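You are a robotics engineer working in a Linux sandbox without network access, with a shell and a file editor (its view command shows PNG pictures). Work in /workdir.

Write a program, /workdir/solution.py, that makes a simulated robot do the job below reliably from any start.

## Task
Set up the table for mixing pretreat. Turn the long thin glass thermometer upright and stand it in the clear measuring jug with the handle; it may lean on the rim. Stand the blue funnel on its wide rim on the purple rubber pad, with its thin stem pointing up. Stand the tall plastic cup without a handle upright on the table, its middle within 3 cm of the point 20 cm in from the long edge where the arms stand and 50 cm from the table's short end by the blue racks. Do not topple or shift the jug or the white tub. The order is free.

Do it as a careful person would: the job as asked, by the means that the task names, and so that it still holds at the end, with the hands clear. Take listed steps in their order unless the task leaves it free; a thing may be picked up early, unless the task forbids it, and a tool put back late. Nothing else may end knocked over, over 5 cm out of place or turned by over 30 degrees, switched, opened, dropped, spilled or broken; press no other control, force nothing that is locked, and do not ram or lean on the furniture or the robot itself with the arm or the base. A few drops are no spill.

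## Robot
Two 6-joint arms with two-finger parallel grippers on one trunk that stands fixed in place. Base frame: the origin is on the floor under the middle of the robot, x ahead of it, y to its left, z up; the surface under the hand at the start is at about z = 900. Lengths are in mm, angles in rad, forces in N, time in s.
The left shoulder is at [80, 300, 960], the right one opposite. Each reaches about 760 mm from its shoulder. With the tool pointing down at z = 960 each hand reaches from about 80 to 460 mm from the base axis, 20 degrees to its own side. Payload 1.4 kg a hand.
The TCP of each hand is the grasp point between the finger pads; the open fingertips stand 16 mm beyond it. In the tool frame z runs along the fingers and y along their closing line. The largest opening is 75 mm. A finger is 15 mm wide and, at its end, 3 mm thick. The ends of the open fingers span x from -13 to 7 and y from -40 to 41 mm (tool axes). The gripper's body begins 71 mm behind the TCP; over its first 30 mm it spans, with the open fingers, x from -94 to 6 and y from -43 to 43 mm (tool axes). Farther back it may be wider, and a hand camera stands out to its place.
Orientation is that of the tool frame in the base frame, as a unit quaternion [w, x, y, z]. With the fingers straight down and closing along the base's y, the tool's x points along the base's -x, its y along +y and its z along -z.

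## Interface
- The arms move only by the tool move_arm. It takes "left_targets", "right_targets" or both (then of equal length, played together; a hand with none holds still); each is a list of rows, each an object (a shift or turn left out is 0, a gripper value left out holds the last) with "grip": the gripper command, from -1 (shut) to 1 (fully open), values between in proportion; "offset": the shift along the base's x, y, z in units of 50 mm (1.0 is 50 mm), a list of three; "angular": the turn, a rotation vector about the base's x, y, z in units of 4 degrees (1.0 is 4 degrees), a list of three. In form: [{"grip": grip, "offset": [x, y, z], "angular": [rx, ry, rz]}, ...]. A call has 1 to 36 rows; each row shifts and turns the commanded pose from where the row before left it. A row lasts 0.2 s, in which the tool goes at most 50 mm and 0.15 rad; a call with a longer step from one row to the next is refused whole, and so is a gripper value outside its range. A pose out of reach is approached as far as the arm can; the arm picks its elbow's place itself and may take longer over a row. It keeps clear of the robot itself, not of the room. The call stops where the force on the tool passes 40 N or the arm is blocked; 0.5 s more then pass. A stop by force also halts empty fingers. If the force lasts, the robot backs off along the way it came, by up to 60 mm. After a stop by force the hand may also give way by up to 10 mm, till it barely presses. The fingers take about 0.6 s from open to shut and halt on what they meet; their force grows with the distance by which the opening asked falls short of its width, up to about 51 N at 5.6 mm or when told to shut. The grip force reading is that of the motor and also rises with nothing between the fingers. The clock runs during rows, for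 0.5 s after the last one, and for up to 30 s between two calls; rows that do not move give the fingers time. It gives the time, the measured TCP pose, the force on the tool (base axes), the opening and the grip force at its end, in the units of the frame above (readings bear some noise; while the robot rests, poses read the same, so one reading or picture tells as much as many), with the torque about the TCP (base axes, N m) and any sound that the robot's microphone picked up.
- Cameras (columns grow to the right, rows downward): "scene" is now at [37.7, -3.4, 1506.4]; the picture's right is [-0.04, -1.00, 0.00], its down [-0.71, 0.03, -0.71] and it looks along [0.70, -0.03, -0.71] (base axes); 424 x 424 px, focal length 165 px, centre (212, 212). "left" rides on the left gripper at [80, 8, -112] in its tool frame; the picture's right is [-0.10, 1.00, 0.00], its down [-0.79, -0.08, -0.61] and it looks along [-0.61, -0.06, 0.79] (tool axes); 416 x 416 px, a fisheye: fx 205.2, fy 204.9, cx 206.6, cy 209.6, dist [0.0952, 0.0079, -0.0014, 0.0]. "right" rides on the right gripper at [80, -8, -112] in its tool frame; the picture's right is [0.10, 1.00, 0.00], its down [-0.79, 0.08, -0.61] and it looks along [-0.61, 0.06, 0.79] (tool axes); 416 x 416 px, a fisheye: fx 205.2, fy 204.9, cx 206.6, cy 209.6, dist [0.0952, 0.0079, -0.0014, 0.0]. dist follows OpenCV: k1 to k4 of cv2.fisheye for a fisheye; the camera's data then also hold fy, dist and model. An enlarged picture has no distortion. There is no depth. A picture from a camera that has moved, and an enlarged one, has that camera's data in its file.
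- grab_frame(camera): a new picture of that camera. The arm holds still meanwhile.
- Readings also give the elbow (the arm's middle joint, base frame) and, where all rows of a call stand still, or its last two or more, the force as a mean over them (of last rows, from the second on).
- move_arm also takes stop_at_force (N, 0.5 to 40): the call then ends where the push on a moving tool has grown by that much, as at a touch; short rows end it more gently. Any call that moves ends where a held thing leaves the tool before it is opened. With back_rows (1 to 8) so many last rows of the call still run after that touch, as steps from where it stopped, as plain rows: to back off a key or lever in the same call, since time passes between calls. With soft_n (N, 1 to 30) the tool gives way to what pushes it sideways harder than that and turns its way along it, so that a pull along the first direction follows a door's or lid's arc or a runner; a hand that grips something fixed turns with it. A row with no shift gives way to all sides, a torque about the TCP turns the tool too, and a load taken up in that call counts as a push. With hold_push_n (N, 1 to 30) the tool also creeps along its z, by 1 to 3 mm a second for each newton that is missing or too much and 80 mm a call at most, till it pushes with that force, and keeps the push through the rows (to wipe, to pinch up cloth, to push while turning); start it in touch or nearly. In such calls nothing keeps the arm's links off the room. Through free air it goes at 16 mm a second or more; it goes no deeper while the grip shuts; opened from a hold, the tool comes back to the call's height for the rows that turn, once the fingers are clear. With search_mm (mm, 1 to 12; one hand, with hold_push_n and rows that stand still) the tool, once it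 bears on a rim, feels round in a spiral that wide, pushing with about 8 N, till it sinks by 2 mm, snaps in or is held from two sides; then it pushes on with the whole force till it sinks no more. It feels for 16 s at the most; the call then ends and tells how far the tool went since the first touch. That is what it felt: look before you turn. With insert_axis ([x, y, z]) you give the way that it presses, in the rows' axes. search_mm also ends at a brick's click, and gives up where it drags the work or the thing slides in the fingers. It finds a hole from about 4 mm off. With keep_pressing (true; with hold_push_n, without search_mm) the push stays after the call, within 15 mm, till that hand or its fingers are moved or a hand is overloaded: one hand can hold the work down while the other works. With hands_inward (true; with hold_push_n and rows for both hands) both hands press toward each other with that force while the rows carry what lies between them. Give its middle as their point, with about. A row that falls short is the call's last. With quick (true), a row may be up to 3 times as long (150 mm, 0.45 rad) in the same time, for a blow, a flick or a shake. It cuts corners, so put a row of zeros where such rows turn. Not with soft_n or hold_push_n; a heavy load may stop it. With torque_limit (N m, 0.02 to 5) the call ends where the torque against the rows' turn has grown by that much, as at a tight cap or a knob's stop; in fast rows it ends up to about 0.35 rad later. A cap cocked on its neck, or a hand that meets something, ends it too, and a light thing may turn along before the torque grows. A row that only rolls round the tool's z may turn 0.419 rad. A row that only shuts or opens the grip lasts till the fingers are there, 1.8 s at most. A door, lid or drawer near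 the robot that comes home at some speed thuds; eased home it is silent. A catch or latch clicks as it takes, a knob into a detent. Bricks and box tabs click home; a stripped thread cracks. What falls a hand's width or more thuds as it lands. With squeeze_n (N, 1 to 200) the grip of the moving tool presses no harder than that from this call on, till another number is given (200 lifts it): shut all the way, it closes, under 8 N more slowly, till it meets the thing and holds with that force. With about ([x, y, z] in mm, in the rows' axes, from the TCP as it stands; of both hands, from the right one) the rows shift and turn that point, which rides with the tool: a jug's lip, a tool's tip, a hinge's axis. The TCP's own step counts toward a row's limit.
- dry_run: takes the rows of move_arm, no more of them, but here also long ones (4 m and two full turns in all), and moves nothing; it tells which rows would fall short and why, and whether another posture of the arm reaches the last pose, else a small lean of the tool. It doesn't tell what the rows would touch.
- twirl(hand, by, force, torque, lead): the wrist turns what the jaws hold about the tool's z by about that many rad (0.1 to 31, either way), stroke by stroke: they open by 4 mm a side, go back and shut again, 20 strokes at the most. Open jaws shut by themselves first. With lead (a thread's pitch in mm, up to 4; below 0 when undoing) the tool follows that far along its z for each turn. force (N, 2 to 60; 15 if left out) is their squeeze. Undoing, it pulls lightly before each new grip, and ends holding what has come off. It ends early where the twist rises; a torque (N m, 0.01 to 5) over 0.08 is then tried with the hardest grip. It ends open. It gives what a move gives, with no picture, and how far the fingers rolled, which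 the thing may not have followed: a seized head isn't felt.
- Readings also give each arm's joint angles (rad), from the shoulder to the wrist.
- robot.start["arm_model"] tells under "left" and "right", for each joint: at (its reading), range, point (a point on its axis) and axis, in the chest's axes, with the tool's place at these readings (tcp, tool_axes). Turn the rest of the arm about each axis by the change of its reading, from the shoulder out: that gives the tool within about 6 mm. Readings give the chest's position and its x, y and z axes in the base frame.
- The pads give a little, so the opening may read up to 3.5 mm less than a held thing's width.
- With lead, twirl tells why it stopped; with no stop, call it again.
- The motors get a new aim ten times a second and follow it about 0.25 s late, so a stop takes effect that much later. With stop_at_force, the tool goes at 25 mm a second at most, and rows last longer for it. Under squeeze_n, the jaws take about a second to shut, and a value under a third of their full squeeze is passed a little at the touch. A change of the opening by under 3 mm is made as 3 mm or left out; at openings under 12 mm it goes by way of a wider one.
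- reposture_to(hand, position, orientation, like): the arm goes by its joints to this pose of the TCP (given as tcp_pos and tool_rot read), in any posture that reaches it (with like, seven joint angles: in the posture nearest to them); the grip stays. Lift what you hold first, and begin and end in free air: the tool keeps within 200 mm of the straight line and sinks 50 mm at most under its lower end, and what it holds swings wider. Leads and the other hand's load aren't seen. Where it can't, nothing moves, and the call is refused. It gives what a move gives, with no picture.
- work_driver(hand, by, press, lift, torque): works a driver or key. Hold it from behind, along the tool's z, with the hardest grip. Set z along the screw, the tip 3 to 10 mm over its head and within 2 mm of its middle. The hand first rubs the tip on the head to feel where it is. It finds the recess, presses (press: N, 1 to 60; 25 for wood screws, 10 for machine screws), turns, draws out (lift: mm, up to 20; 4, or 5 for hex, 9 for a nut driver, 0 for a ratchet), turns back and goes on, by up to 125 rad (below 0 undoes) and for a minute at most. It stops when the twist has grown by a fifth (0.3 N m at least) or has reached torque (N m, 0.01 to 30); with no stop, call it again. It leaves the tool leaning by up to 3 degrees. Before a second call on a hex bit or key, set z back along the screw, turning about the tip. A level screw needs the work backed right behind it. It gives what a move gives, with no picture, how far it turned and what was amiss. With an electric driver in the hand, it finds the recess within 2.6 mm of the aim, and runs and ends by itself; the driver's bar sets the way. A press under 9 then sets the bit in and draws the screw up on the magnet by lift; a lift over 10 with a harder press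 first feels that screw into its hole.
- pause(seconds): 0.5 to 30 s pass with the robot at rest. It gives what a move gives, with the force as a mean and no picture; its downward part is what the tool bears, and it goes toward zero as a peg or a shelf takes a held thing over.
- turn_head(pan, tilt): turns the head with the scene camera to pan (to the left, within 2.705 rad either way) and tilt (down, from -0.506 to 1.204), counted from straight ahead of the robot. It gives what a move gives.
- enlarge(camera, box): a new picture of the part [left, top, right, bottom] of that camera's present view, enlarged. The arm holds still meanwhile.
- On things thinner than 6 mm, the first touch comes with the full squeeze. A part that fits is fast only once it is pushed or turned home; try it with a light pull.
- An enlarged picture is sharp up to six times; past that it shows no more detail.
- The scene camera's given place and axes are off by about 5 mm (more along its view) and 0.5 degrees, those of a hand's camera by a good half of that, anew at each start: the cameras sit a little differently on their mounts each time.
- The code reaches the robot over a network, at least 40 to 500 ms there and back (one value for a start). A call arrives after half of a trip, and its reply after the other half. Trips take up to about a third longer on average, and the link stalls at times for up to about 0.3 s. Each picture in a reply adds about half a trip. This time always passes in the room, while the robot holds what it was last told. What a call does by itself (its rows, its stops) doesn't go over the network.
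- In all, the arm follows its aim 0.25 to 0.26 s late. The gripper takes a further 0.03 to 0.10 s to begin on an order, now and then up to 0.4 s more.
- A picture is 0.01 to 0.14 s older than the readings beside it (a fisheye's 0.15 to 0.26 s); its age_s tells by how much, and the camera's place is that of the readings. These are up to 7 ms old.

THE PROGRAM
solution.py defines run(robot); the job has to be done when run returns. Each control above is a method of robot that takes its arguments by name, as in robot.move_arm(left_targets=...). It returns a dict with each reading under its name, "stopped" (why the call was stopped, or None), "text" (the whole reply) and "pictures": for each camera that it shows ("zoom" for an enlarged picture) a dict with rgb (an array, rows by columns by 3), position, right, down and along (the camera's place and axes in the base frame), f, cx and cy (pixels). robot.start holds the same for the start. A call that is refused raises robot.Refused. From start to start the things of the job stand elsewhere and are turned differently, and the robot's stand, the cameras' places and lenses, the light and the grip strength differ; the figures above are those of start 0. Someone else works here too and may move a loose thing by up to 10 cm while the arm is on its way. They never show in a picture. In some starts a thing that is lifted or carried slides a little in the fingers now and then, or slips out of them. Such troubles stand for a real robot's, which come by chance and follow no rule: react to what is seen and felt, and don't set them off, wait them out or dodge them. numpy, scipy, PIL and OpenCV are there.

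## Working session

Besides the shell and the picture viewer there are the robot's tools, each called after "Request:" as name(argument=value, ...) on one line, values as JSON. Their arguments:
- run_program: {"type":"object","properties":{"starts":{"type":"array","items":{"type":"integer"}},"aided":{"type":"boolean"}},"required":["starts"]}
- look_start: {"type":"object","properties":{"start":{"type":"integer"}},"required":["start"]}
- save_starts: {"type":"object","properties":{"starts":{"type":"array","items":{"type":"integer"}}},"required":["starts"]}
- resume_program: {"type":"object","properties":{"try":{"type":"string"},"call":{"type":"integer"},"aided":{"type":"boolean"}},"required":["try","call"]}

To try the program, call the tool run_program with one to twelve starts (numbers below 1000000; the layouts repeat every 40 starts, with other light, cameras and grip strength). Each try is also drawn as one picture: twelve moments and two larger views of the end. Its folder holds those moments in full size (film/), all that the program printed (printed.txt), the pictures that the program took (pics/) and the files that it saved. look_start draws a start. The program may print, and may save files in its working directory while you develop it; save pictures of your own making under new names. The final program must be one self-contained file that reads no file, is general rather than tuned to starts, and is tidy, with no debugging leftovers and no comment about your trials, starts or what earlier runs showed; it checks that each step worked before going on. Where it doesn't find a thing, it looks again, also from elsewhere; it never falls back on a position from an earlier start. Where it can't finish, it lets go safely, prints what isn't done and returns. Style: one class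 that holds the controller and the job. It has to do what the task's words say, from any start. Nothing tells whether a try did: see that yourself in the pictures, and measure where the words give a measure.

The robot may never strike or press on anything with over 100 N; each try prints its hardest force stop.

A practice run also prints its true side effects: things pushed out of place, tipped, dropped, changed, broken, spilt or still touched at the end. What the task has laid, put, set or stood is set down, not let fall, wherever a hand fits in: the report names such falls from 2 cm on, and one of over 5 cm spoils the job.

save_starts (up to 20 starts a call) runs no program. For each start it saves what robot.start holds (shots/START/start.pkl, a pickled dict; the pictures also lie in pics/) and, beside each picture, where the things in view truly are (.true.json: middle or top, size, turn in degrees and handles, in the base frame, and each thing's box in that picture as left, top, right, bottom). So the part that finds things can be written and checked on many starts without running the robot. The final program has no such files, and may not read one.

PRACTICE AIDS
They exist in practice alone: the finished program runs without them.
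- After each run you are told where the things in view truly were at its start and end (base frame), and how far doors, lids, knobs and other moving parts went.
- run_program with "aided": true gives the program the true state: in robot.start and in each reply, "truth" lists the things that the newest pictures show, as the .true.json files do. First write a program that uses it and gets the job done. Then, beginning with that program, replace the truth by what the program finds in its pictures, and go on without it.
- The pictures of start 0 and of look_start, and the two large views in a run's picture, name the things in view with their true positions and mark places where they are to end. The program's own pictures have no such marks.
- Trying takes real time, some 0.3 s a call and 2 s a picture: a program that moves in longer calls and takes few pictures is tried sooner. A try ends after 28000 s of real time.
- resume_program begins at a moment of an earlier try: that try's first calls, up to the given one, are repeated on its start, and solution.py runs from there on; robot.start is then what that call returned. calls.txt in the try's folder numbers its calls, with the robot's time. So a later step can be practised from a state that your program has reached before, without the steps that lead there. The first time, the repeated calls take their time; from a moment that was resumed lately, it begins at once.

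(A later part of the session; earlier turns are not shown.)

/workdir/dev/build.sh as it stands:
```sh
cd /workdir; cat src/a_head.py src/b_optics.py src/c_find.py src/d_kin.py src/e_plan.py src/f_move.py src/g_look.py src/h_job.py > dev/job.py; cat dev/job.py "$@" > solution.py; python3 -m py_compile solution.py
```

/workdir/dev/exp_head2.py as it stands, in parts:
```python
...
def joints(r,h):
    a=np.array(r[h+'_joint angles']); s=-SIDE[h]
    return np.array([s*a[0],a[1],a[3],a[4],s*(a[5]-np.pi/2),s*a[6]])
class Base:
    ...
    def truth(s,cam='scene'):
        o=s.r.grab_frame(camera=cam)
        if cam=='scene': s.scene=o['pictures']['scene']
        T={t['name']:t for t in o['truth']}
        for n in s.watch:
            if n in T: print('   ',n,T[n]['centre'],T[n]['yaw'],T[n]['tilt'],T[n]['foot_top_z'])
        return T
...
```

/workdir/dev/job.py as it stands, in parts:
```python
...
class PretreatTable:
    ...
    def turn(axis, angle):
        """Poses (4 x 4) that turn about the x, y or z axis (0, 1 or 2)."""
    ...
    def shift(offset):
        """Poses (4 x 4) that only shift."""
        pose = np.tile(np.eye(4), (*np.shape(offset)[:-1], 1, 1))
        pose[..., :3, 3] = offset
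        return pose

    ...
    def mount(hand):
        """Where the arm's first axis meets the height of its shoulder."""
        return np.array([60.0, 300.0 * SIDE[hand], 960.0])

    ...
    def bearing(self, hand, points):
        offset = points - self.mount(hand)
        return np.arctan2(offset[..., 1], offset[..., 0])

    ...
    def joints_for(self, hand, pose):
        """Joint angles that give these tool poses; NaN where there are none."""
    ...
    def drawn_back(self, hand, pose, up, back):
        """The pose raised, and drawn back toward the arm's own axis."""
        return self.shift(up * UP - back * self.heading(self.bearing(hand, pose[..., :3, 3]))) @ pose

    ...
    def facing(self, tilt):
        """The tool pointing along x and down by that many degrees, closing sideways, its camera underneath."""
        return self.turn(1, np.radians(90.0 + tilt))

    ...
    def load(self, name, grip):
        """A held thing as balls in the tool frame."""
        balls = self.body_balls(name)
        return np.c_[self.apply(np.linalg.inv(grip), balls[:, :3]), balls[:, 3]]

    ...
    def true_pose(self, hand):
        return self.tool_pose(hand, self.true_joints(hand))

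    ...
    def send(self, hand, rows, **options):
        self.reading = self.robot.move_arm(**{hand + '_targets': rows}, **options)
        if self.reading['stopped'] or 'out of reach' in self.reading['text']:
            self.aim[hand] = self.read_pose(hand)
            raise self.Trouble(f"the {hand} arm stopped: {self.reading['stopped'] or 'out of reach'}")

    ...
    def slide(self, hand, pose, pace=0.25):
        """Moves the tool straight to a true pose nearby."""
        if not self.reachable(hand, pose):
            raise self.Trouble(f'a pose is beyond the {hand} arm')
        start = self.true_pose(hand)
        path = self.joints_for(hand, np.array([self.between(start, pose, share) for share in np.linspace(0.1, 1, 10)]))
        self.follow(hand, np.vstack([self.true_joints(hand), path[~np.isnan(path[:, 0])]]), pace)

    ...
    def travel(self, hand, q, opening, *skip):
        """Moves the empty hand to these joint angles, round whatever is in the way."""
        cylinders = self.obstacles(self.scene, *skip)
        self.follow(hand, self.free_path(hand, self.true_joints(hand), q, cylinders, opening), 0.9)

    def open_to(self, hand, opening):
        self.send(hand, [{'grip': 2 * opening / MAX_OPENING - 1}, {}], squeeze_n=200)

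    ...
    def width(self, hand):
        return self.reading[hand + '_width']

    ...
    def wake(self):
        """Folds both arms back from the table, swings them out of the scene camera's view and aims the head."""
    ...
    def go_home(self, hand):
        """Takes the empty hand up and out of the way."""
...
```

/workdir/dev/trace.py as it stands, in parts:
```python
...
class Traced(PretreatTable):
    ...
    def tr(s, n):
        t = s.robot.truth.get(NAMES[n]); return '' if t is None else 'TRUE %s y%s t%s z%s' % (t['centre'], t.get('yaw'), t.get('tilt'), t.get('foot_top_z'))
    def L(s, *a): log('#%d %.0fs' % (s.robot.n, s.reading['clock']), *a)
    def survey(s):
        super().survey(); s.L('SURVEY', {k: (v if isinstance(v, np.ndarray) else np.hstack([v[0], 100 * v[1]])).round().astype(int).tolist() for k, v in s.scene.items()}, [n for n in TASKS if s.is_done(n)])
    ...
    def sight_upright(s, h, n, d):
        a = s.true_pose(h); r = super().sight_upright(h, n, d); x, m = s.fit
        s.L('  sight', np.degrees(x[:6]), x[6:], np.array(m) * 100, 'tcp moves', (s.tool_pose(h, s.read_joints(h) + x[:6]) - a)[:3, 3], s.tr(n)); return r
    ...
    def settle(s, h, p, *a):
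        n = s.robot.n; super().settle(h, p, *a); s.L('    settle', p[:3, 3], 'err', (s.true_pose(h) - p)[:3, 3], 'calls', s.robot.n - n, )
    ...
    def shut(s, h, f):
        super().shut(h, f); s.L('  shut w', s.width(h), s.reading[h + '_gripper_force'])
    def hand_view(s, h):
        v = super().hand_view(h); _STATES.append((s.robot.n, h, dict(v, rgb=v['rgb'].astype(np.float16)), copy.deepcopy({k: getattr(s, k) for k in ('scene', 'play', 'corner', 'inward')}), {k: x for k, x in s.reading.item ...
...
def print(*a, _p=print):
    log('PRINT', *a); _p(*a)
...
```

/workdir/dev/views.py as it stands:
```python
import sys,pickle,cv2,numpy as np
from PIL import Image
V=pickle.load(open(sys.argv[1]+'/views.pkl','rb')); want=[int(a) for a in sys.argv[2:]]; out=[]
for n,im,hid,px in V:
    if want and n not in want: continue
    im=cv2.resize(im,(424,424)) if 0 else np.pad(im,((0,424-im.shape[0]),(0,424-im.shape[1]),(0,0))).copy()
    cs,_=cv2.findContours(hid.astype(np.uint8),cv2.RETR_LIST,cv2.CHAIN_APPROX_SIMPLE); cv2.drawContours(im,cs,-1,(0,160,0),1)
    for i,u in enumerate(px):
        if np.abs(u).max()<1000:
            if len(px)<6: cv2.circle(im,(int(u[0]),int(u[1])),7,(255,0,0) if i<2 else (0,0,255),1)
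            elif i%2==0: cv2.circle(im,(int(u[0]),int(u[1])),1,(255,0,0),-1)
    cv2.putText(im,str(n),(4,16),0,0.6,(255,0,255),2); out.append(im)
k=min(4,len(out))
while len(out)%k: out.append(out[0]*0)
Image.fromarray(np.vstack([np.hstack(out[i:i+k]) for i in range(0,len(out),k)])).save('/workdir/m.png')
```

View /workdir/m.png

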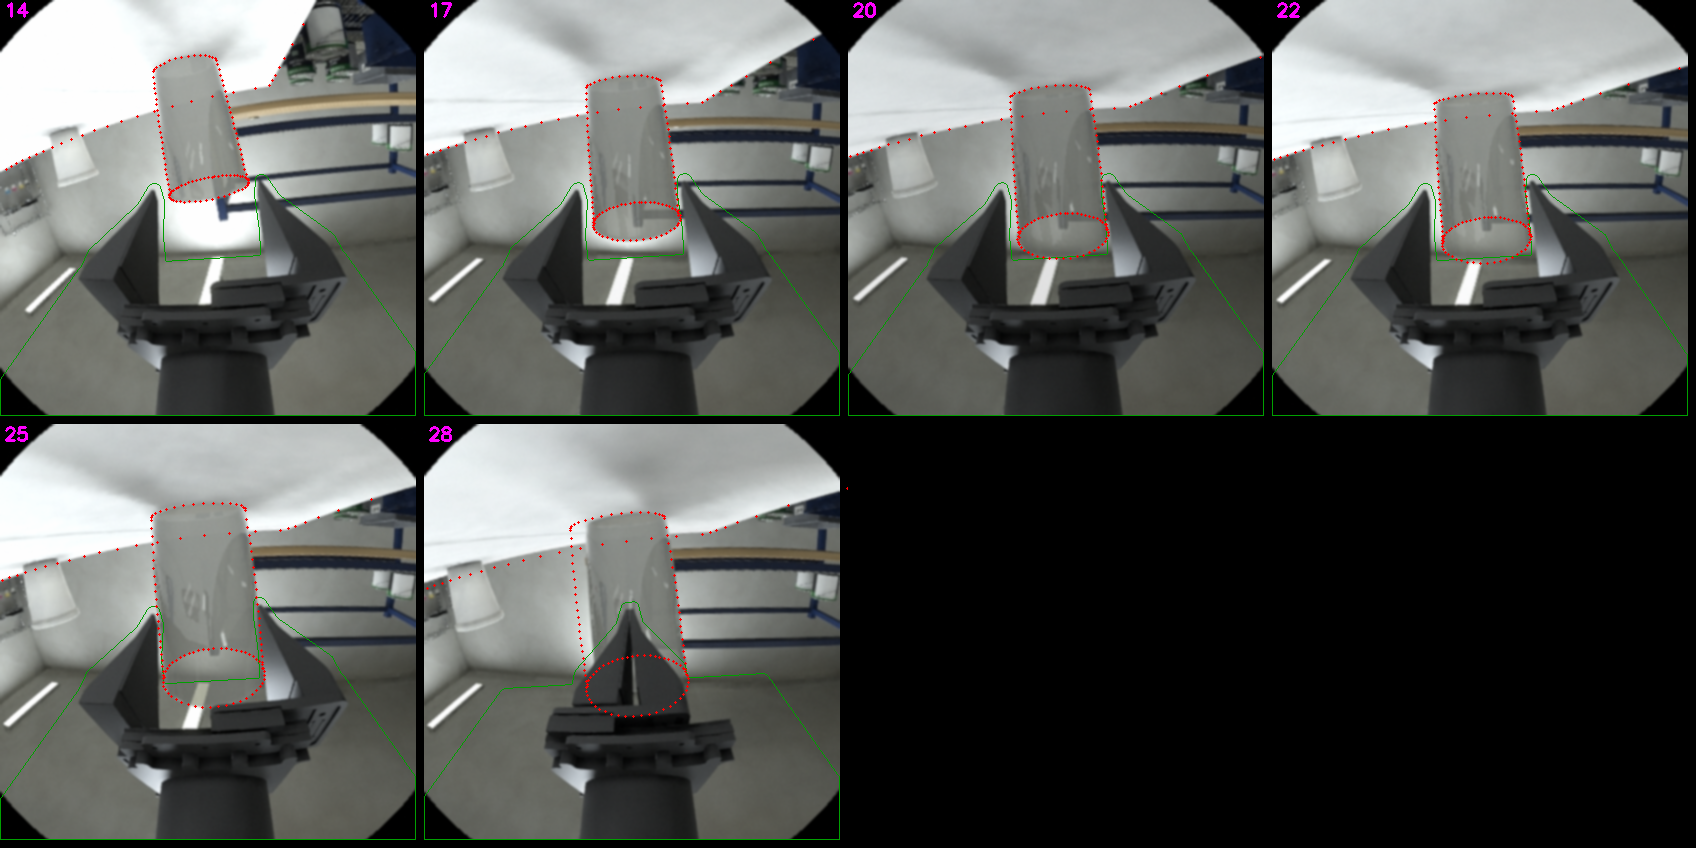

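```bash
cd /workdir && cat > dev/x_pinch.py <<'EOF'

def job(s):
    s.wake(); s.survey(); hand='left'
    D=np.hypot(*(s.scene['cup']-s.mount(hand))[:2])
    t,z=(13,80) if D>768 else (17,69) if D>758 else (20,62) if D>748 else (23,54) if D>733 else (26,47)
    rad=35+12*z/136; back=np.sqrt(rad**2-37.5**2); s.L(D,t,z)
    grip=s.shift([-back,0,z])@s.facing(t)@s.shift([6,0,-16])
    def frame(): return s.shift(s.scene['cup'])@s.turn(2,s.bearing(hand,s.scene['cup']))
    def at(b,u=0): return frame()@s.shift([-b,0,u])@grip
    s.open_to(hand,75)
    s.travel(hand,s.joints_for(hand,at(70,45)),75,'cup')
    for k,(b,u) in enumerate(((45,15),(32,2))):
        r=s.sight_upright(hand,'cup',0.2 if k else 1.0)
        if r is not None: s.play[hand],s.scene['cup']=r
        s.settle(hand,at(b,u),2.0,3)
    r=s.sight_upright(hand,'cup',0.2)
    if r is not None: s.play[hand],s.scene['cup']=r
    s.settle(hand,at(-3),1.5,3)
    def rep(x): s.hand_view(hand); s.L(x,'w',s.width(hand),s.reading[hand+'_gripper_force'],s.tr('cup'))
    rep('open')
    s.send(hand,[{'grip':2*70/75-1},{}]); rep('70')
    s.slide(hand,at(12,0),0.15); rep('drag')
    s.slide(hand,at(60,0),0.15); rep('drag')
    s.open_to(hand,75); s.slide(hand,at(100,15)); rep('end')
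_run=run
def run(robot): _run(robot,job)
EOF
sh dev/build.sh dev/trace.py dev/x_pinch.py
```

```text
(no output)
```

Request:
run_program(starts=[2,37,22], aided=true)

```text
start 2: the program ran to its end; ended at 49 s after 34 calls; force stops 0; side effects: none; picture: runs/019_start2/film.png
truly, at the start (base frame, mm): lab thermometer middle [666.0, -251.0, 905.0], turned 178.0 degrees; measuring jug middle [452.0, -507.0, 972.0], turned -53.0 degrees; funnel middle [681.0, -100.0, 962.0], turned 97.0 degrees; rubber pad middle [541.0, 85.0, 906.0], turned 104.0 degrees; plastic cup middle [815.0, 185.0, 970.0], turned 56.0 degrees; white table far end top [680.0, -220.0, 900.0], turned 0.0 degrees; white ink tub middle [920.0, -127.0, 954.0], turned 86.0 degrees; sleeve hoop middle [427.0, -804.0, 989.0], turned -16.0 degrees; sleeve hoop middle [443.0, -810.0, 974.0], turned 0.0 degrees
truly, at the end (base frame, mm): lab thermometer middle [666.0, -251.0, 905.0], turned 178.0 degrees; measuring jug middle [452.0, -507.0, 972.0], turned -53.0 degrees; funnel middle [681.0, -100.0, 962.0], turned 97.0 degrees; rubber pad middle [541.0, 85.0, 906.0], turned 104.0 degrees; plastic cup middle [830.0, 185.0, 970.0], turned 31.0 degrees; white table far end top [680.0, -220.0, 900.0], turned 0.0 degrees; white ink tub middle [920.0, -127.0, 954.0], turned 86.0 degrees; lid middle [920.0, -127.0, 1006.0], turned 86.0 degrees

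start 37: the program ran to its end; ended at 47 s after 35 calls; force stops 0; side effects: none; picture: runs/019_start37/film.png
truly, at the start (base frame, mm): lab thermometer middle [516.0, 0.0, 905.0], turned -148.0 degrees; measuring jug middle [574.0, -373.0, 972.0], turned 119.0 degrees; funnel middle [765.0, 2.0, 962.0], turned -178.0 degrees; rubber pad middle [505.0, 199.0, 906.0], turned 43.0 degrees; plastic cup middle [786.0, 141.0, 970.0], turned -7.0 degrees; white table far end top [780.0, -220.0, 900.0], turned 0.0 degrees; white ink tub middle [952.0, -15.0, 954.0], turned 54.0 degrees
truly, at the end (base frame, mm): lab thermometer middle [516.0, 0.0, 905.0], turned -148.0 degrees; measuring jug middle [574.0, -373.0, 972.0], turned 119.0 degrees; funnel middle [765.0, 2.0, 962.0], turned -178.0 degrees; rubber pad middle [493.0, 203.0, 906.0], turned 48.0 degrees; plastic cup middle [810.0, 142.0, 970.0], turned -33.0 degrees; white table far end top [780.0, -220.0, 900.0], turned 0.0 degrees; white ink tub middle [952.0, -15.0, 954.0], turned 54.0 degrees; lid middle [952.0, -15.0, 1006.0], turned 54.0 degrees

start 22: the program crashed; ended at 43 s after 22 calls; force stops 0; side effects: none; picture: runs/019_start22/film.png
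truly, at the start (base frame, mm): lab thermometer middle [477.0, -67.0, 905.0], turned -118.0 degrees; measuring jug middle [547.0, -429.0, 972.0], turned -144.0 degrees; funnel middle [802.0, -131.0, 962.0], turned 79.0 degrees; rubber pad middle [477.0, 209.0, 906.0], turned -57.0 degrees; plastic cup middle [827.0, 170.0, 970.0], turned 42.0 degrees; white table far end top [780.0, -220.0, 900.0], turned 0.0 degrees; white ink tub middle [977.0, 41.0, 954.0], turned 60.0 degrees
truly, at the end (base frame, mm): lab thermometer middle [477.0, -67.0, 905.0], turned -118.0 degrees; measuring jug middle [547.0, -429.0, 972.0], turned -144.0 degrees; funnel middle [802.0, -131.0, 962.0], turned 79.0 degrees; rubber pad middle [477.0, 209.0, 906.0], turned -57.0 degrees; plastic cup middle [827.0, 170.0, 970.0], turned 42.0 degrees; white table far end top [780.0, -220.0, 900.0], turned 0.0 degrees; white ink tub middle [977.0, 41.0, 954.0], turned 60.0 degrees; lid middle [977.0, 41.0, 1006.0], turned 60.0 degrees
Traceback (most recent call last):
  File "solution.py", line 1503, in run
    def run(robot): _run(robot,job)
                    ~~~~^^^^^^^^^^^
  File "solution.py", line 1475, in run
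    try: (job or Traced.run)(Traced(Spy(robot)))
         ~~~~~~~~~~~~~~~~~~~^^^^^^^^^^^^^^^^^^^^
  File "solution.py", line 1495, in job
    s.settle(hand,at(-3),1.5,3)
    ~~~~~~~~^^^^^^^^^^^^^^^^^^^
  File "solution.py", line 1463, in settle
    n = s.robot.n; super().settle(h, p, *a); s.L('    settle', p[:3, 3], 'err', (s.true_pose(h) - p)[:3, 3], 'calls', s.robot.n - n, )
                   ~~~~~~~~~~~~~~^^^^^^^^^^
  File "solution.py", line 929, in settle
    self.slide(hand, pose)
    ~~~~~~~~~~^^^^^^^^^^^^
  File "solution.py", line 922, in slide
    raise self.Trouble(f'a pose is beyond the {hand} arm')
<run_path>.PretreatTable.Trouble: a pose is beyond the left arm
```

```bash
cd /workdir && for s in 2 37 22; do cut -c1-200 runs/019_start$s/log.txt | grep -v SURV; done
```

```text
#11 18s 761.800142865183 17 69
#14 28s   sight [ 0.1  0.1  0.1  0.6 -0.1  5.6] [1.6 0.2] [65.  97.6 71. ] tcp moves [-0.7  5.9 -4.6] TRUE [815.0, 185.0, 970.0] y56.0 t0 z[900.0, 1040.0]
#16 31s     settle [737.2 200.  982.9] err [ 0.8 -0.   1.4] calls 2
#17 31s   sight [ 0.1  0.1  0.2  0.6 -0.3  5.6] [-0.4  1.3] [71.2 95.1 66.1] tcp moves [ 0.1  1.  -0.3] TRUE [815.0, 185.0, 970.0] y56.0 t0 z[900.0, 1040.0]
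#19 34s     settle [749.6 199.3 969.9] err [ 0.4 -0.3  0.7] calls 2
#20 34s   sight [ 0.2  0.1  0.2  0.7 -0.3  5.5] [-0.1  1. ] [66.2 96.2 65.2] tcp moves [-0.1  0.2 -0.5] TRUE [815.0, 185.0, 970.0] y56.0 t0 z[900.0, 1040.0]
#24 40s     settle [784.2 195.3 967.9] err [-0.1 -0.9 -0.3] calls 4
#25 40s open w 74.9 0.1 TRUE [820.0, 183.0, 970.0] y52.0 t0 z[900.0, 1040.0]
#27 41s 70 w 70.0 0.0 TRUE [830.0, 185.0, 970.0] y31.0 t0 z[900.0, 1040.0]
#29 43s drag w 70.0 0.1 TRUE [830.0, 185.0, 970.0] y31.0 t0 z[900.0, 1040.0]
#31 46s drag w 70.0 0.1 TRUE [830.0, 185.0, 970.0] y31.0 t0 z[900.0, 1040.0]
#34 49s end w 74.9 0.0 TRUE [830.0, 185.0, 970.0] y31.0 t0 z[900.0, 1040.0]
#13 20s 742.1106167268763 23 54
#16 30s   sight [-0.2  0.1  0.1  0.9 -0.1  3.1] [0. 3.] [65.6 93.6 49.7] tcp moves [-2.2  1.1 -4.9] TRUE [786.0, 141.0, 970.0] y-7.0 t0 z[900.0, 1040.0]
#18 32s     settle [710.8 157.5 969.7] err [0.2 0.8 0.1] calls 2
#19 32s   sight [-0.2  0.1  0.1  0.9  0.   3.3] [-0.4  1.8] [63.2 98.3 36.7] tcp moves [-0.4 -0.7 -0.6] TRUE [786.0, 141.0, 970.0] y-7.0 t0 z[900.0, 1040.0]
#22 36s     settle [723.  156.4 956.7] err [0.5 0.  1.9] calls 3
#23 36s   sight [-0.3  0.1  0.1  1.   0.1  3.3] [-0.2  1.6] [64.4 98.1 27. ] tcp moves [-0.2 -0.6 -0.3] TRUE [786.0, 141.0, 970.0] y-7.0 t0 z[900.0, 1040.0]
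#25 38s     settle [757.  150.6 954.7] err [-0.3 -0.8  0.1] calls 2
#26 38s open w 74.6 0.1 TRUE [792.0, 143.0, 970.0] y-2.0 t0 z[900.0, 1040.0]
#28 39s 70 w 69.6 0.0 TRUE [810.0, 142.0, 970.0] y-33.0 t0 z[900.0, 1040.0]
#30 41s drag w 69.6 0.1 TRUE [810.0, 142.0, 970.0] y-33.0 t0 z[900.0, 1040.0]
#32 44s drag w 69.6 0.0 TRUE [810.0, 142.0, 970.0] y-33.0 t0 z[900.0, 1040.0]
#35 47s end w 74.6 0.1 TRUE [810.0, 142.0, 970.0] y-33.0 t0 z[900.0, 1040.0]
#13 23s 776.3988999933129 13 80
#16 35s   sight [-0.2  0.   0.   0.4 -0.5  0.4] [0.3 1.4] [39.6 40.4  6.9] tcp moves [-0.9  0.  -2.1] TRUE [827.0, 170.0, 970.0] y42.0 t0 z[900.0, 1040.0]
#18 39s     settle [745.8 184.4 992.8] err [0.4 0.5 1.3] calls 2
#19 39s   sight [-0.2 -0.2 -0.1  0.  -0.3  0.9] [4.8 0.2] [43.2 33.5 14.8] tcp moves [ 0.8 -0.7  4.7] TRUE [827.0, 170.0, 970.0] y42.0 t0 z[900.0, 1040.0]
#21 42s     settle [763.4 182.4 979.8] err [-0.1  0.4  1.3] calls 2
#22 42s   sight [-0.2 -0.1 -0.   0.1 -0.3  1.3] [ 0.7 -0.4] [34.8 27.3 16.2] tcp moves [-0.2 -0.  -1.2] TRUE [827.0, 170.0, 970.0] y42.0 t0 z[900.0, 1040.0]
```

```bash
cd /workdir && cat > dev/x_roll.py <<'EOF'

def stroke_poses(s, hand, side, slant, overlap):
    foot = s.scene['cup']
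    frame = s.shift(foot) @ s.turn(2, s.bearing(hand, foot) + side * slant)
    track = np.array([(-60, -16), (overlap, -10), (overlap, 1), (-0.5 * overlap - 3, 1.5 * overlap + 4), (-60 - 0.5 * overlap, 1.5 * overlap - 16)])
    tips = np.c_[track[:, 0], side * (track[:, 1] - 41), np.full(len(track), 66.0)]
    return frame @ s.shift(tips) @ s.facing(5) @ s.turn(2, side * np.pi / 2) @ s.shift([-7, 0, -16])
def job(s):
    s.wake(); s.survey(); hand='left'; side=1
    def rep(x):
        s.hand_view(hand); c=np.array(s.robot.truth['plastic cup']['centre']); s.L(x,'D %.0f'%np.hypot(*(c-s.mount(hand))[:2]),s.tr('cup'))
    s.open_to(hand,0)
    for k in range(4):
        side=(1,1,-1,-1)[k]
        def plan():
            opts=[(o*(0.5+1.5*np.sin(a)),a,o) for a in np.radians(np.arange(-9,20,3.)) for o in range(4,46,2) if not np.isnan(s.joints_for(hand,stroke_poses(s,hand,side,a,o))).any()]
            g,a,o=max(opts); s.L('plan',side,g,np.degrees(a),o); return stroke_poses(s,hand,side,a,o)
        P=plan()
        s.travel(hand,s.joints_for(hand,s.drawn_back(hand,P[0],25,25)),0)
        for j in range(2):
            r=s.sight_upright(hand,'cup',0.2 if j else 1.0)
            if r is not None: s.play[hand],s.scene['cup']=r
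            P=plan()
            s.settle(hand,P[j],3.0,2)
        rep('beside')
        s.slide(hand,P[2],0.1); rep('touch')
        s.slide(hand,P[3],0.12); s.L('err',(s.true_pose(hand)-P[3])[:3,3]); rep('stroke')
        s.slide(hand,P[4],0.3); rep('off')
        s.go_home(hand); s.survey()
_run=run
def run(robot): _run(robot,job)
EOF
sh dev/build.sh dev/trace.py dev/x_roll.py
```

```text
(no output)
```

Request:
run_program(starts=[2,22], aided=true)

```text
start 2: the program ran to its end; ended at 149 s after 83 calls; force stops 0; side effects: none; picture: runs/020_start2/film.png
truly, at the start (base frame, mm): lab thermometer middle [666.0, -251.0, 905.0], turned 178.0 degrees; measuring jug middle [452.0, -507.0, 972.0], turned -53.0 degrees; funnel middle [681.0, -100.0, 962.0], turned 97.0 degrees; rubber pad middle [541.0, 85.0, 906.0], turned 104.0 degrees; plastic cup middle [815.0, 185.0, 970.0], turned 56.0 degrees; white table far end top [680.0, -220.0, 900.0], turned 0.0 degrees; white ink tub middle [920.0, -127.0, 954.0], turned 86.0 degrees; sleeve hoop middle [427.0, -804.0, 989.0], turned -16.0 degrees; sleeve hoop middle [443.0, -810.0, 974.0], turned 0.0 degrees
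truly, at the end (base frame, mm): lab thermometer middle [666.0, -251.0, 905.0], turned 178.0 degrees; measuring jug middle [452.0, -507.0, 972.0], turned -53.0 degrees; funnel middle [681.0, -100.0, 962.0], turned 97.0 degrees; rubber pad middle [541.0, 85.0, 906.0], turned 104.0 degrees; plastic cup middle [746.0, 163.0, 970.0], turned 72.0 degrees; white table far end top [680.0, -220.0, 900.0], turned 0.0 degrees; white ink tub middle [920.0, -127.0, 954.0], turned 86.0 degrees

start 22: the program crashed; ended at 119 s after 57 calls; force stops 0; side effects: none; picture: runs/020_start22/film.png
truly, at the start (base frame, mm): lab thermometer middle [477.0, -67.0, 905.0], turned -118.0 degrees; measuring jug middle [547.0, -429.0, 972.0], turned -144.0 degrees; funnel middle [802.0, -131.0, 962.0], turned 79.0 degrees; rubber pad middle [477.0, 209.0, 906.0], turned -57.0 degrees; plastic cup middle [827.0, 170.0, 970.0], turned 42.0 degrees; white table far end top [780.0, -220.0, 900.0], turned 0.0 degrees; white ink tub middle [977.0, 41.0, 954.0], turned 60.0 degrees
truly, at the end (base frame, mm): lab thermometer middle [477.0, -67.0, 905.0], turned -118.0 degrees; measuring jug middle [547.0, -429.0, 972.0], turned -144.0 degrees; funnel middle [802.0, -131.0, 962.0], turned 79.0 degrees; rubber pad middle [477.0, 209.0, 906.0], turned -57.0 degrees; plastic cup middle [828.0, 170.0, 970.0], turned 43.0 degrees; white table far end top [780.0, -220.0, 900.0], turned 0.0 degrees; white ink tub middle [977.0, 41.0, 954.0], turned 60.0 degrees; lid middle [977.0, 41.0, 1006.0], turned 60.0 degrees
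Traceback (most recent call last):
  File "solution.py", line 1508, in run
    def run(robot): _run(robot,job)
                    ~~~~^^^^^^^^^^^
  File "solution.py", line 1475, in run
    try: (job or Traced.run)(Traced(Spy(robot)))
         ~~~~~~~~~~~~~~~~~~~^^^^^^^^^^^^^^^^^^^^
  File "solution.py", line 1501, in job
    s.settle(hand,P[j],3.0,2)
    ~~~~~~~~^^^^^^^^^^^^^^^^^
  File "solution.py", line 1463, in settle
    n = s.robot.n; super().settle(h, p, *a); s.L('    settle', p[:3, 3], 'err', (s.true_pose(h) - p)[:3, 3], 'calls', s.robot.n - n, )
                   ~~~~~~~~~~~~~~^^^^^^^^^^
  File "solution.py", line 939, in settle
    self.command(hand, [self.tool_pose(hand, aims)], 0.25)
    ~~~~~~~~~~~~^^^^^^^^^^^^^^^^^^^^^^^^^^^^^^^^^^^^^^^^^^
  File "solution.py", line 1433, in command
    q0 = s.read_joints(h); super().command(h, poses, pace); p = s.play[h]; s.play[h] = 0 * p; _JOINTS.append((s.robot.n, h, q0, s.joints_for(h, s.aim[h]), s.read_joints(h), s.reading[h + '_contact_force'], s.width(h))); s.play[h] = p
                           ~~~~~~~~~~~~~~~^^^^^^^^^^^^^^^^
  File "solution.py", line 904, in command
    self.send(hand, rows[first:first + 36])
    ~~~~~~~~~^^^^^^^^^^^^^^^^^^^^^^^^^^^^^^
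  File "solution.py", line 887, in send
    raise self.Trouble(f"the {hand} arm stopped: {self.reading['stopped'] or 'out of reach'}")
<run_path>.PretreatTable.Trouble: the left arm stopped: stopped in row 1 (left hand): the arm was blocked; the commanded pose is now the measured one
```

```bash
cd /workdir && for s in 2 22; do cut -c1-170 runs/020_start$s/log.txt | grep -v SURV | sed 's/ \+/ /g'; done
```

```text
#12 22s plan 1 10.982633763152634 -6.000000000000001 32
#14 29s sight [ 0. 0.2 0.2 0.3 -0.6 5.6] [-0. 1.3] [54.6 8.7 57.5] tcp moves [-0.1 1.8 -0.1] TRUE [815.0, 185.0, 970.0] y56.0 t0 z[900.0, 1040.0]
#14 29s plan 1 10.982633763152634 -6.000000000000001 32
#17 33s settle [724.5 146.1 967.4] err [1.1 0.4 0.4] calls 3
#18 33s sight [-0. 0.2 0.2 0.4 -0.5 5.7] [-0.3 0.7] [63.6 0. 50.6] tcp moves [-0.2 -0.4 -1.4] TRUE [815.0, 185.0, 970.0] y56.0 t0 z[900.0, 1040.0]
#18 33s plan 1 10.982633763152634 -6.000000000000001 32
#20 38s settle [814.9 129.8 967.4] err [0.4 0.4 1.4] calls 2
#21 38s beside D 764 TRUE [815.0, 185.0, 970.0] y56.0 t0 z[900.0, 1040.0]
#23 40s touch D 764 TRUE [815.0, 185.0, 970.0] y56.0 t0 z[900.0, 1040.0]
#24 45s err [ 0.8 -2.4 -8.3]
#25 45s stroke D 755 TRUE [812.0, 232.0, 970.0] y28.0 t0 z[900.0, 1040.0]
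#27 47s off D 755 TRUE [812.0, 232.0, 970.0] y28.0 t0 z[900.0, 1040.0]
#31 54s plan 1 14.330866231609866 -3.0000000000000004 34
#33 62s sight [-0. 0.2 0.3 0. -0.4 5.6] [ 0.9 -0.9] [63.5 97.9 61. ] tcp moves [-0.1 -0.8 1.2] TRUE [812.0, 232.0, 970.0] y28.0 t0 z[900.0, 1040.0]
#33 62s plan 1 14.330866231609866 -3.0000000000000004 34
#34 65s settle [727.3 181. 967.4] err [-0.7 -0.6 1.1] calls 1
#35 65s sight [-0.1 0.2 0.3 0. -0.1 5.6] [0.2 1. ] [68.8 88.9 49.1] tcp moves [-0.1 -1.8 -0.2] TRUE [812.0, 232.0, 970.0] y28.0 t0 z[900.0, 1040.0]
#35 65s plan 1 13.487874100338697 -3.0000000000000004 32
#37 69s settle [819.6 175.1 967.4] err [ 0.2 -2.5 1.5] calls 2
#38 69s beside D 755 TRUE [812.0, 232.0, 970.0] y28.0 t0 z[900.0, 1040.0]
#40 72s touch D 755 TRUE [812.0, 232.0, 970.0] y28.0 t0 z[900.0, 1040.0]
#41 76s err [ 0.3 -3.5 -8.2]
#42 76s stroke D 743 TRUE [803.0, 279.0, 970.0] y0.0 t0 z[900.0, 1040.0]
#44 78s off D 743 TRUE [803.0, 279.0, 970.0] y0.0 t0 z[900.0, 1040.0]
#48 85s plan -1 20.0 0.0 40
#50 93s sight [-0.3 0.5 0.5 2.8 -0.6 4.8] [-5.3 -0.2] [48.7 18.6 23.9] tcp moves [ -1.1 -0.4 -14.9] TRUE [803.0, 279.0, 970.0] y0.0 t0 z[900.0, 1040.0]
#50 93s plan -1 22.0 0.0 44
#52 96s settle [721.7 348.1 967.4] err [ 0.7 -0.6 -1.1] calls 2
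#53 96s sight [-0.2 0.6 0.5 3.1 -0.9 5.7] [-2.4 -0.7] [39.2 25.8 1.8] tcp moves [-0.1 0.9 -3.5] TRUE [803.0, 279.0, 970.0] y0.0 t0 z[900.0, 1040.0]
#53 96s plan -1 23.140157374576628 3.0000000000000004 40
#55 101s settle [822.2 337.6 967.4] err [-0.4 0.5 1.5] calls 2
#56 101s beside D 743 TRUE [803.0, 279.0, 970.0] y0.0 t0 z[900.0, 1040.0]
#58 103s touch D 743 TRUE [803.0, 279.0, 970.0] y0.0 t0 z[900.0, 1041.0]
#59 108s err [-0.5 0.2 -7.5]
#60 108s stroke D 726 TRUE [781.0, 219.0, 970.0] y33.0 t0 z[900.0, 1040.0]
#62 110s off D 726 TRUE [781.0, 219.0, 970.0] y33.0 t0 z[900.0, 1040.0]
#66 116s plan -1 28.89887857566513 6.000000000000001 44
#68 125s sight [-0. 0.2 0.1 0.2 0. 5.6] [ 1.6 -0.8] [61.5 98.3 38.8] tcp moves [ 0.3 0.1 18.3] TRUE [781.0, 219.0, 970.0] y33.0 t0 z[900.0, 1040.0]
#68 125s plan -1 27.585293185862167 6.000000000000001 42
#69 127s settle [720. 300.1 967.4] err [-1.1 -0. 2.7] calls 1
#70 127s sight [-0. 0.2 0.1 0.3 0.1 5.7] [-0.2 0.5] [65.9 95.9 38.8] tcp moves [-0. 0.3 0.3] TRUE [781.0, 219.0, 970.0] y33.0 t0 z[900.0, 1040.0]
#70 127s plan -1 27.585293185862167 6.000000000000001 42
#72 132s settle [818.2 273.2 967.4] err [0.1 0.1 0.6] calls 2
#73 132s beside D 726 TRUE [781.0, 219.0, 970.0] y33.0 t0 z[900.0, 1040.0]
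#75 134s touch D 726 TRUE [781.0, 219.0, 970.0] y33.0 t0 z[900.0, 1040.0]
#76 139s err [-0.4 2.8 -8.1]
#77 139s stroke D 701 TRUE [747.0, 163.0, 970.0] y72.0 t0 z[900.0, 1040.0]
#79 141s off D 700 TRUE [746.0, 163.0, 970.0] y72.0 t0 z[900.0, 1040.0]
#14 28s plan 1 6.177731491773357 -6.000000000000001 18
#16 35s sight [-0.1 -0.1 -0.3 -1.6 0.2 -0.4] [0.8 1.1] [36.3 0. 34.1] tcp moves [ 0.8 -1.8 9.8] TRUE [827.0, 170.0, 970.0] y42.0 t0 z[900.0, 1040.0]
#16 35s plan 1 5.837662653672381 -9.0 22
#18 39s settle [733.7 134.2 967.4] err [0.3 0.2 1.7] calls 2
#19 39s sight [-0.1 -0.3 -0.4 -1.9 0.2 1.7] [2.3 0. ] [28.8 0. 42.8] tcp moves [ 0.4 -0.4 6.1] TRUE [827.0, 170.0, 970.0] y42.0 t0 z[900.0, 1040.0]
#19 39s plan 1 5.837662653672381 -9.0 22
#22 46s settle [813.3 113.8 967.4] err [ -2. 1.1 -11. ] calls 3
#23 46s beside D 778 TRUE [827.0, 170.0, 970.0] y42.0 t0 z[900.0, 1040.0]
#25 48s touch D 778 TRUE [827.0, 171.0, 970.0] y41.0 t0 z[900.0, 1040.0]
#26 52s err [ -2.6 -12.7 22.7]
#27 52s stroke D 778 TRUE [827.0, 171.0, 970.0] y41.0 t0 z[900.0, 1040.0]
#29 55s off D 778 TRUE [827.0, 171.0, 970.0] y42.0 t0 z[900.0, 1040.0]
#33 63s plan 1 6.177731491773357 -6.000000000000001 18
#35 73s sight [ 0.2 -0.2 -0.6 -1.4 -0.3 -4.8] [-6.4 -1.4] [26.7 0. 9.1] tcp moves [1.2 4.3 0.1] TRUE [827.0, 171.0, 970.0] y42.0 t0 z[900.0, 1040.0]
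#35 73s plan 1 6.177731491773357 -6.000000000000001 18
#36 76s settle [734.8 129. 967.4] err [-0.5 -1.1 1.9] calls 1
#37 76s sight [-0.1 -0.3 -0.4 -2.3 0.1 0.6] [ 0.4 -0.3] [22.5 0. 16. ] tcp moves [0.6 0.2 6.9] TRUE [827.0, 171.0, 970.0] y42.0 t0 z[900.0, 1040.0]
#37 76s plan 1 6.177731491773357 -6.000000000000001 18
#40 82s settle [811.5 113.8 967.4] err [-1.1 1.1 35.6] calls 3
#41 82s beside D 778 TRUE [827.0, 171.0, 970.0] y42.0 t0 z[900.0, 1040.0]
#43 87s touch D 778 TRUE [827.0, 171.0, 970.0] y42.0 t0 z[900.0, 1040.0]
#44 91s err [ -2.6 -12. 25.2]
#45 91s stroke D 778 TRUE [827.0, 171.0, 970.0] y42.0 t0 z[900.0, 1040.0]
#47 94s off D 779 TRUE [828.0, 170.0, 970.0] y43.0 t0 z[900.0, 1040.0]
#51 102s plan -1 5.491316881576317 -6.000000000000001 16
#53 111s sight [ 0.2 0.1 -0.2 -1.6 -1.1 2.6] [-2.2 2.2] [33.7 63. 2.1] tcp moves [ 1.1 6.9 -5.7] TRUE [828.0, 170.0, 970.0] y43.0 t0 z[900.0, 1040.0]
#53 111s plan -1 6.368359258551688 -9.0 24
#54 114s settle [749.2 236.2 967.4] err [-0.8 1.6 1. ] calls 1
#55 114s sight [ 0.2 0.3 -0. -0.6 -1.4 2.2] [-2.6 -1. ] [27.3 27.6 14.6] tcp moves [-0.5 1.6 -7.3] TRUE [828.0, 170.0, 970.0] y43.0 t0 z[900.0, 1040.0]
#55 114s plan -1 6.368359258551688 -9.0 24
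```

```bash
cd /workdir && python3 - <<'EOF'
import pickle,numpy as np
np.set_printoptions(precision=3,suppress=True,linewidth=200)
J=pickle.load(open('runs/020_start22/joints.pkl','rb'))
for n,h,q0,aim,q,f,w in J:
    if 17<=n<=28 or 36<=n<=45 or n>53: print(n,aim,q,np.round(f))
EOF
sed -n 20,26p runs/020_start22/calls.txt | cut -c1-300; tail -3 runs/020_start22/calls.txt | cut -c1-400; python3 dev/views.py runs/020_start22
```

```text
17 [-0.297  0.955  1.39  -0.644  0.023  1.581] [-0.302  0.939  1.401 -0.648  0.016  1.578] [-4.  2.  1.]
18 [-0.292  0.962  1.384 -0.655  0.029  1.584] [-0.295  0.944  1.395 -0.648  0.03   1.578] [-6.  1.  1.]
20 [-0.29   1.462  0.37  -0.132  0.027  1.582] [-0.293  1.449  0.403 -0.131  0.03   1.578] [-1.  1.  1.]
21 [-0.288  1.466  0.343 -0.142  0.026  1.585] [-0.291  1.452  0.356 -0.155  0.028  1.581] [ 7. -3. -1.]
22 [-0.288  1.468  0.382 -0.124  0.026  1.585] [-0.29   1.422  0.464 -0.171  0.03   1.585] [-14.   5.   2.]
24 [-0.272  1.476  0.34  -0.116  0.047  1.582] [-0.274  1.482  0.33  -0.108  0.044  1.583] [-2.  1.  1.]
26 [-0.207  1.153  0.975 -0.442  0.113  1.589] [-0.223  1.145  0.979 -0.506  0.119  1.569] [-1. -2.  0.]
28 [-0.234  0.907  1.465 -0.686  0.085  1.587] [-0.23   0.925  1.463 -0.684  0.089  1.587] [ 8. -2. -1.]
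36 [-0.322  0.973  1.354 -0.626 -0.053  1.574] [-0.325  0.963  1.36  -0.635 -0.059  1.571] [-8.  3.  2.]
38 [-0.305  1.479  0.335 -0.114 -0.037  1.576] [-0.307  1.508  0.312 -0.087 -0.038  1.571] [ 5. -3. -4.]
39 [-0.305  1.441  0.365 -0.146 -0.037  1.58 ] [-0.305  1.484  0.293 -0.117 -0.038  1.574] [ 3. -1. -3.]
40 [-0.305  1.428  0.413 -0.148 -0.037  1.581] [-0.305  1.41   0.384 -0.164 -0.038  1.578] [ 4. -2.  2.]
42 [-0.287  1.469  0.355 -0.124 -0.019  1.576] [-0.291  1.485  0.356 -0.124 -0.028  1.578] [-6.  2. -0.]
44 [-0.236  1.169  0.943 -0.426  0.032  1.582] [-0.253  1.161  0.946 -0.499  0.032  1.566] [-5.  0.  2.]
54 [-0.039  0.945  1.4   -0.662 -0.007 -1.618] [-0.035  0.93   1.41  -0.649 -0.002 -1.613] [-6.  1.  1.]
56 [-0.045  1.467  0.349 -0.123 -0.013 -1.619] [-0.042  1.485  0.314 -0.093 -0.007 -1.618] [-1.  0.  2.]
20 42.8 s move_arm
21 44.1 s move_arm
22 45.5 s move_arm
23 45.9 s grab_frame
24 48.5 s move_arm
25 48.9 s grab_frame
26 52.3 s move_arm
55 113.9 s grab_frame
56 117.5 s move_arm
57 119.2 s move_arm
```

View /workdir/m.png

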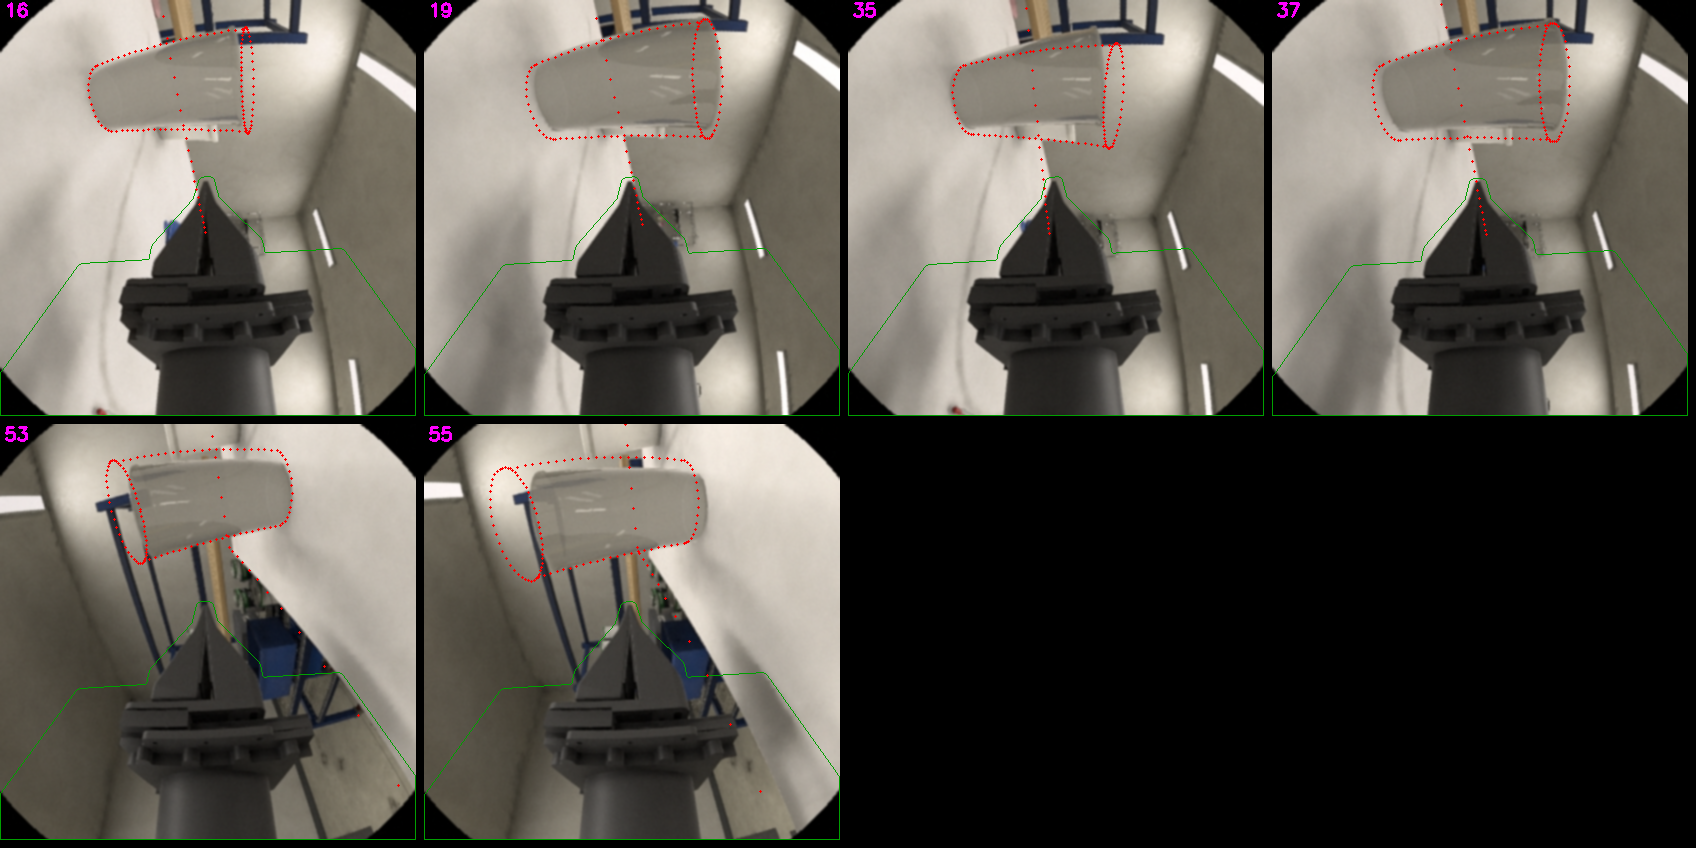

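```bash
cd /workdir && cat runs/020_start22/pics/000_left.json; echo; cat runs/020_start2/pics/000_left.json; echo; ls runs/020_start22/pics | tr '\n' ' '; python3 - <<'EOF'
import json
for s in (2,22,37,0):
    for t in json.load(open(f'/workdir/shots/{s}/pics/000_scene.true.json'))['things']:
        if 'cup' in t['name']: print(s,t)
import pickle,numpy as np
for s in range(40):
    p=pickle.load(open(f'/workdir/shots/{s}/start.pkl','rb'))['pictures']['left']
    print(s,p['f'],p['fy'],p['cx'],p['cy'],p['dist'],p['rgb'].shape) if s in(0,2,5,22,23,37) else None
EOF
```

```text
{"position": [224.8, 307.9, 1002.0], "right": [0.107, 0.9942, 0.0052], "down": [0.7907, -0.0882, 0.6058], "along": [0.6027, -0.0607, -0.7956], "f": 205.2, "cx": 206.6, "cy": 209.6, "fy": 204.9, "dist": [0.0952, 0.0079, -0.0014, 0.0], "model": "fisheye", "age_s": 0.191}
{"position": [225.3, 307.6, 1144.2], "right": [0.1075, 0.9942, 0.0085], "down": [0.7851, -0.0901, 0.6126], "along": [0.6099, -0.0592, -0.7903], "f": 205.2, "cx": 206.6, "cy": 209.6, "fy": 204.9, "dist": [0.0952, 0.0079, -0.0014, 0.0], "model": "fisheye", "age_s": 0.195}
000_left.json 000_left.png 000_right.json 000_right.png 000_scene.json 000_scene.png 012_scene.json 012_scene.png 013_zoom.json 013_zoom.png 014_zoom.json 014_zoom.png 015_zoom.json 015_zoom.png 019_left.json 019_left.png 022_left.json 022_left.png 027_left.json 027_left.png 030_left.json 030_left.png 032_left.json 032_left.png 035_left.json 035_left.png 038_zoom.json 038_zoom.png 039_zoom.json 039_zoom.png 040_zoom.json 040_zoom.png 043_left.json 043_left.png 045_left.json 045_left.png 050_left.json 050_left.png 053_left.json 053_left.png 055_left.json 055_left.png 058_left.json 058_left.png 061_zoom.json 061_zoom.png 062_zoom.json 062_zoom.png 063_zoom.json 063_zoom.png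 066_left.json 066_left.png 068_left.json 068_left.png 2 {'name': 'plastic cup', 'centre': [815.0, 185.0, 970.0], 'size': [98.0, 96.0, 140.0], 'yaw': 56.0, 'tilt': 0, 'foot_top_z': [900.0, 1040.0], 'box': [99, 116, 132, 154]}
22 {'name': 'plastic cup', 'centre': [827.0, 170.0, 970.0], 'size': [98.0, 96.0, 140.0], 'yaw': 42.0, 'tilt': 0, 'foot_top_z': [900.0, 1040.0], 'box': [146, 163, 169, 194]}
37 {'name': 'plastic cup', 'centre': [786.0, 141.0, 970.0], 'size': [98.0, 96.0, 140.0], 'yaw': -7.0, 'tilt': 0, 'foot_top_z': [900.0, 1040.0], 'box': [132, 168, 160, 206]}
0 {'name': 'plastic cup', 'centre': [677.0, 376.0, 970.0], 'size': [98.0, 96.0, 140.0], 'yaw': -126.0, 'tilt': 0, 'foot_top_z': [900.0, 1040.0], 'box': [114, 180, 141, 212]}
0 205.2 204.9 206.6 209.6 [ 0.0952  0.0079 -0.0014  0.    ] (416, 416, 3)
2 205.2 204.9 206.6 209.6 [ 0.0952  0.0079 -0.0014  0.    ] (416, 416, 3)
5 205.2 204.9 206.6 209.6 [ 0.0952  0.0079 -0.0014  0.    ] (416, 416, 3)
22 205.2 204.9 206.6 209.6 [ 0.0952  0.0079 -0.0014  0.    ] (416, 416, 3)
23 205.2 204.9 206.6 209.6 [ 0.0952  0.0079 -0.0014  0.    ] (416, 416, 3)
37 205.2 204.9 206.6 209.6 [ 0.0952  0.0079 -0.0014  0.    ] (416, 416, 3)
```

```bash
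cd /workdir && python3 dev/views.py runs/018_start22
```

```text
(no output)
```

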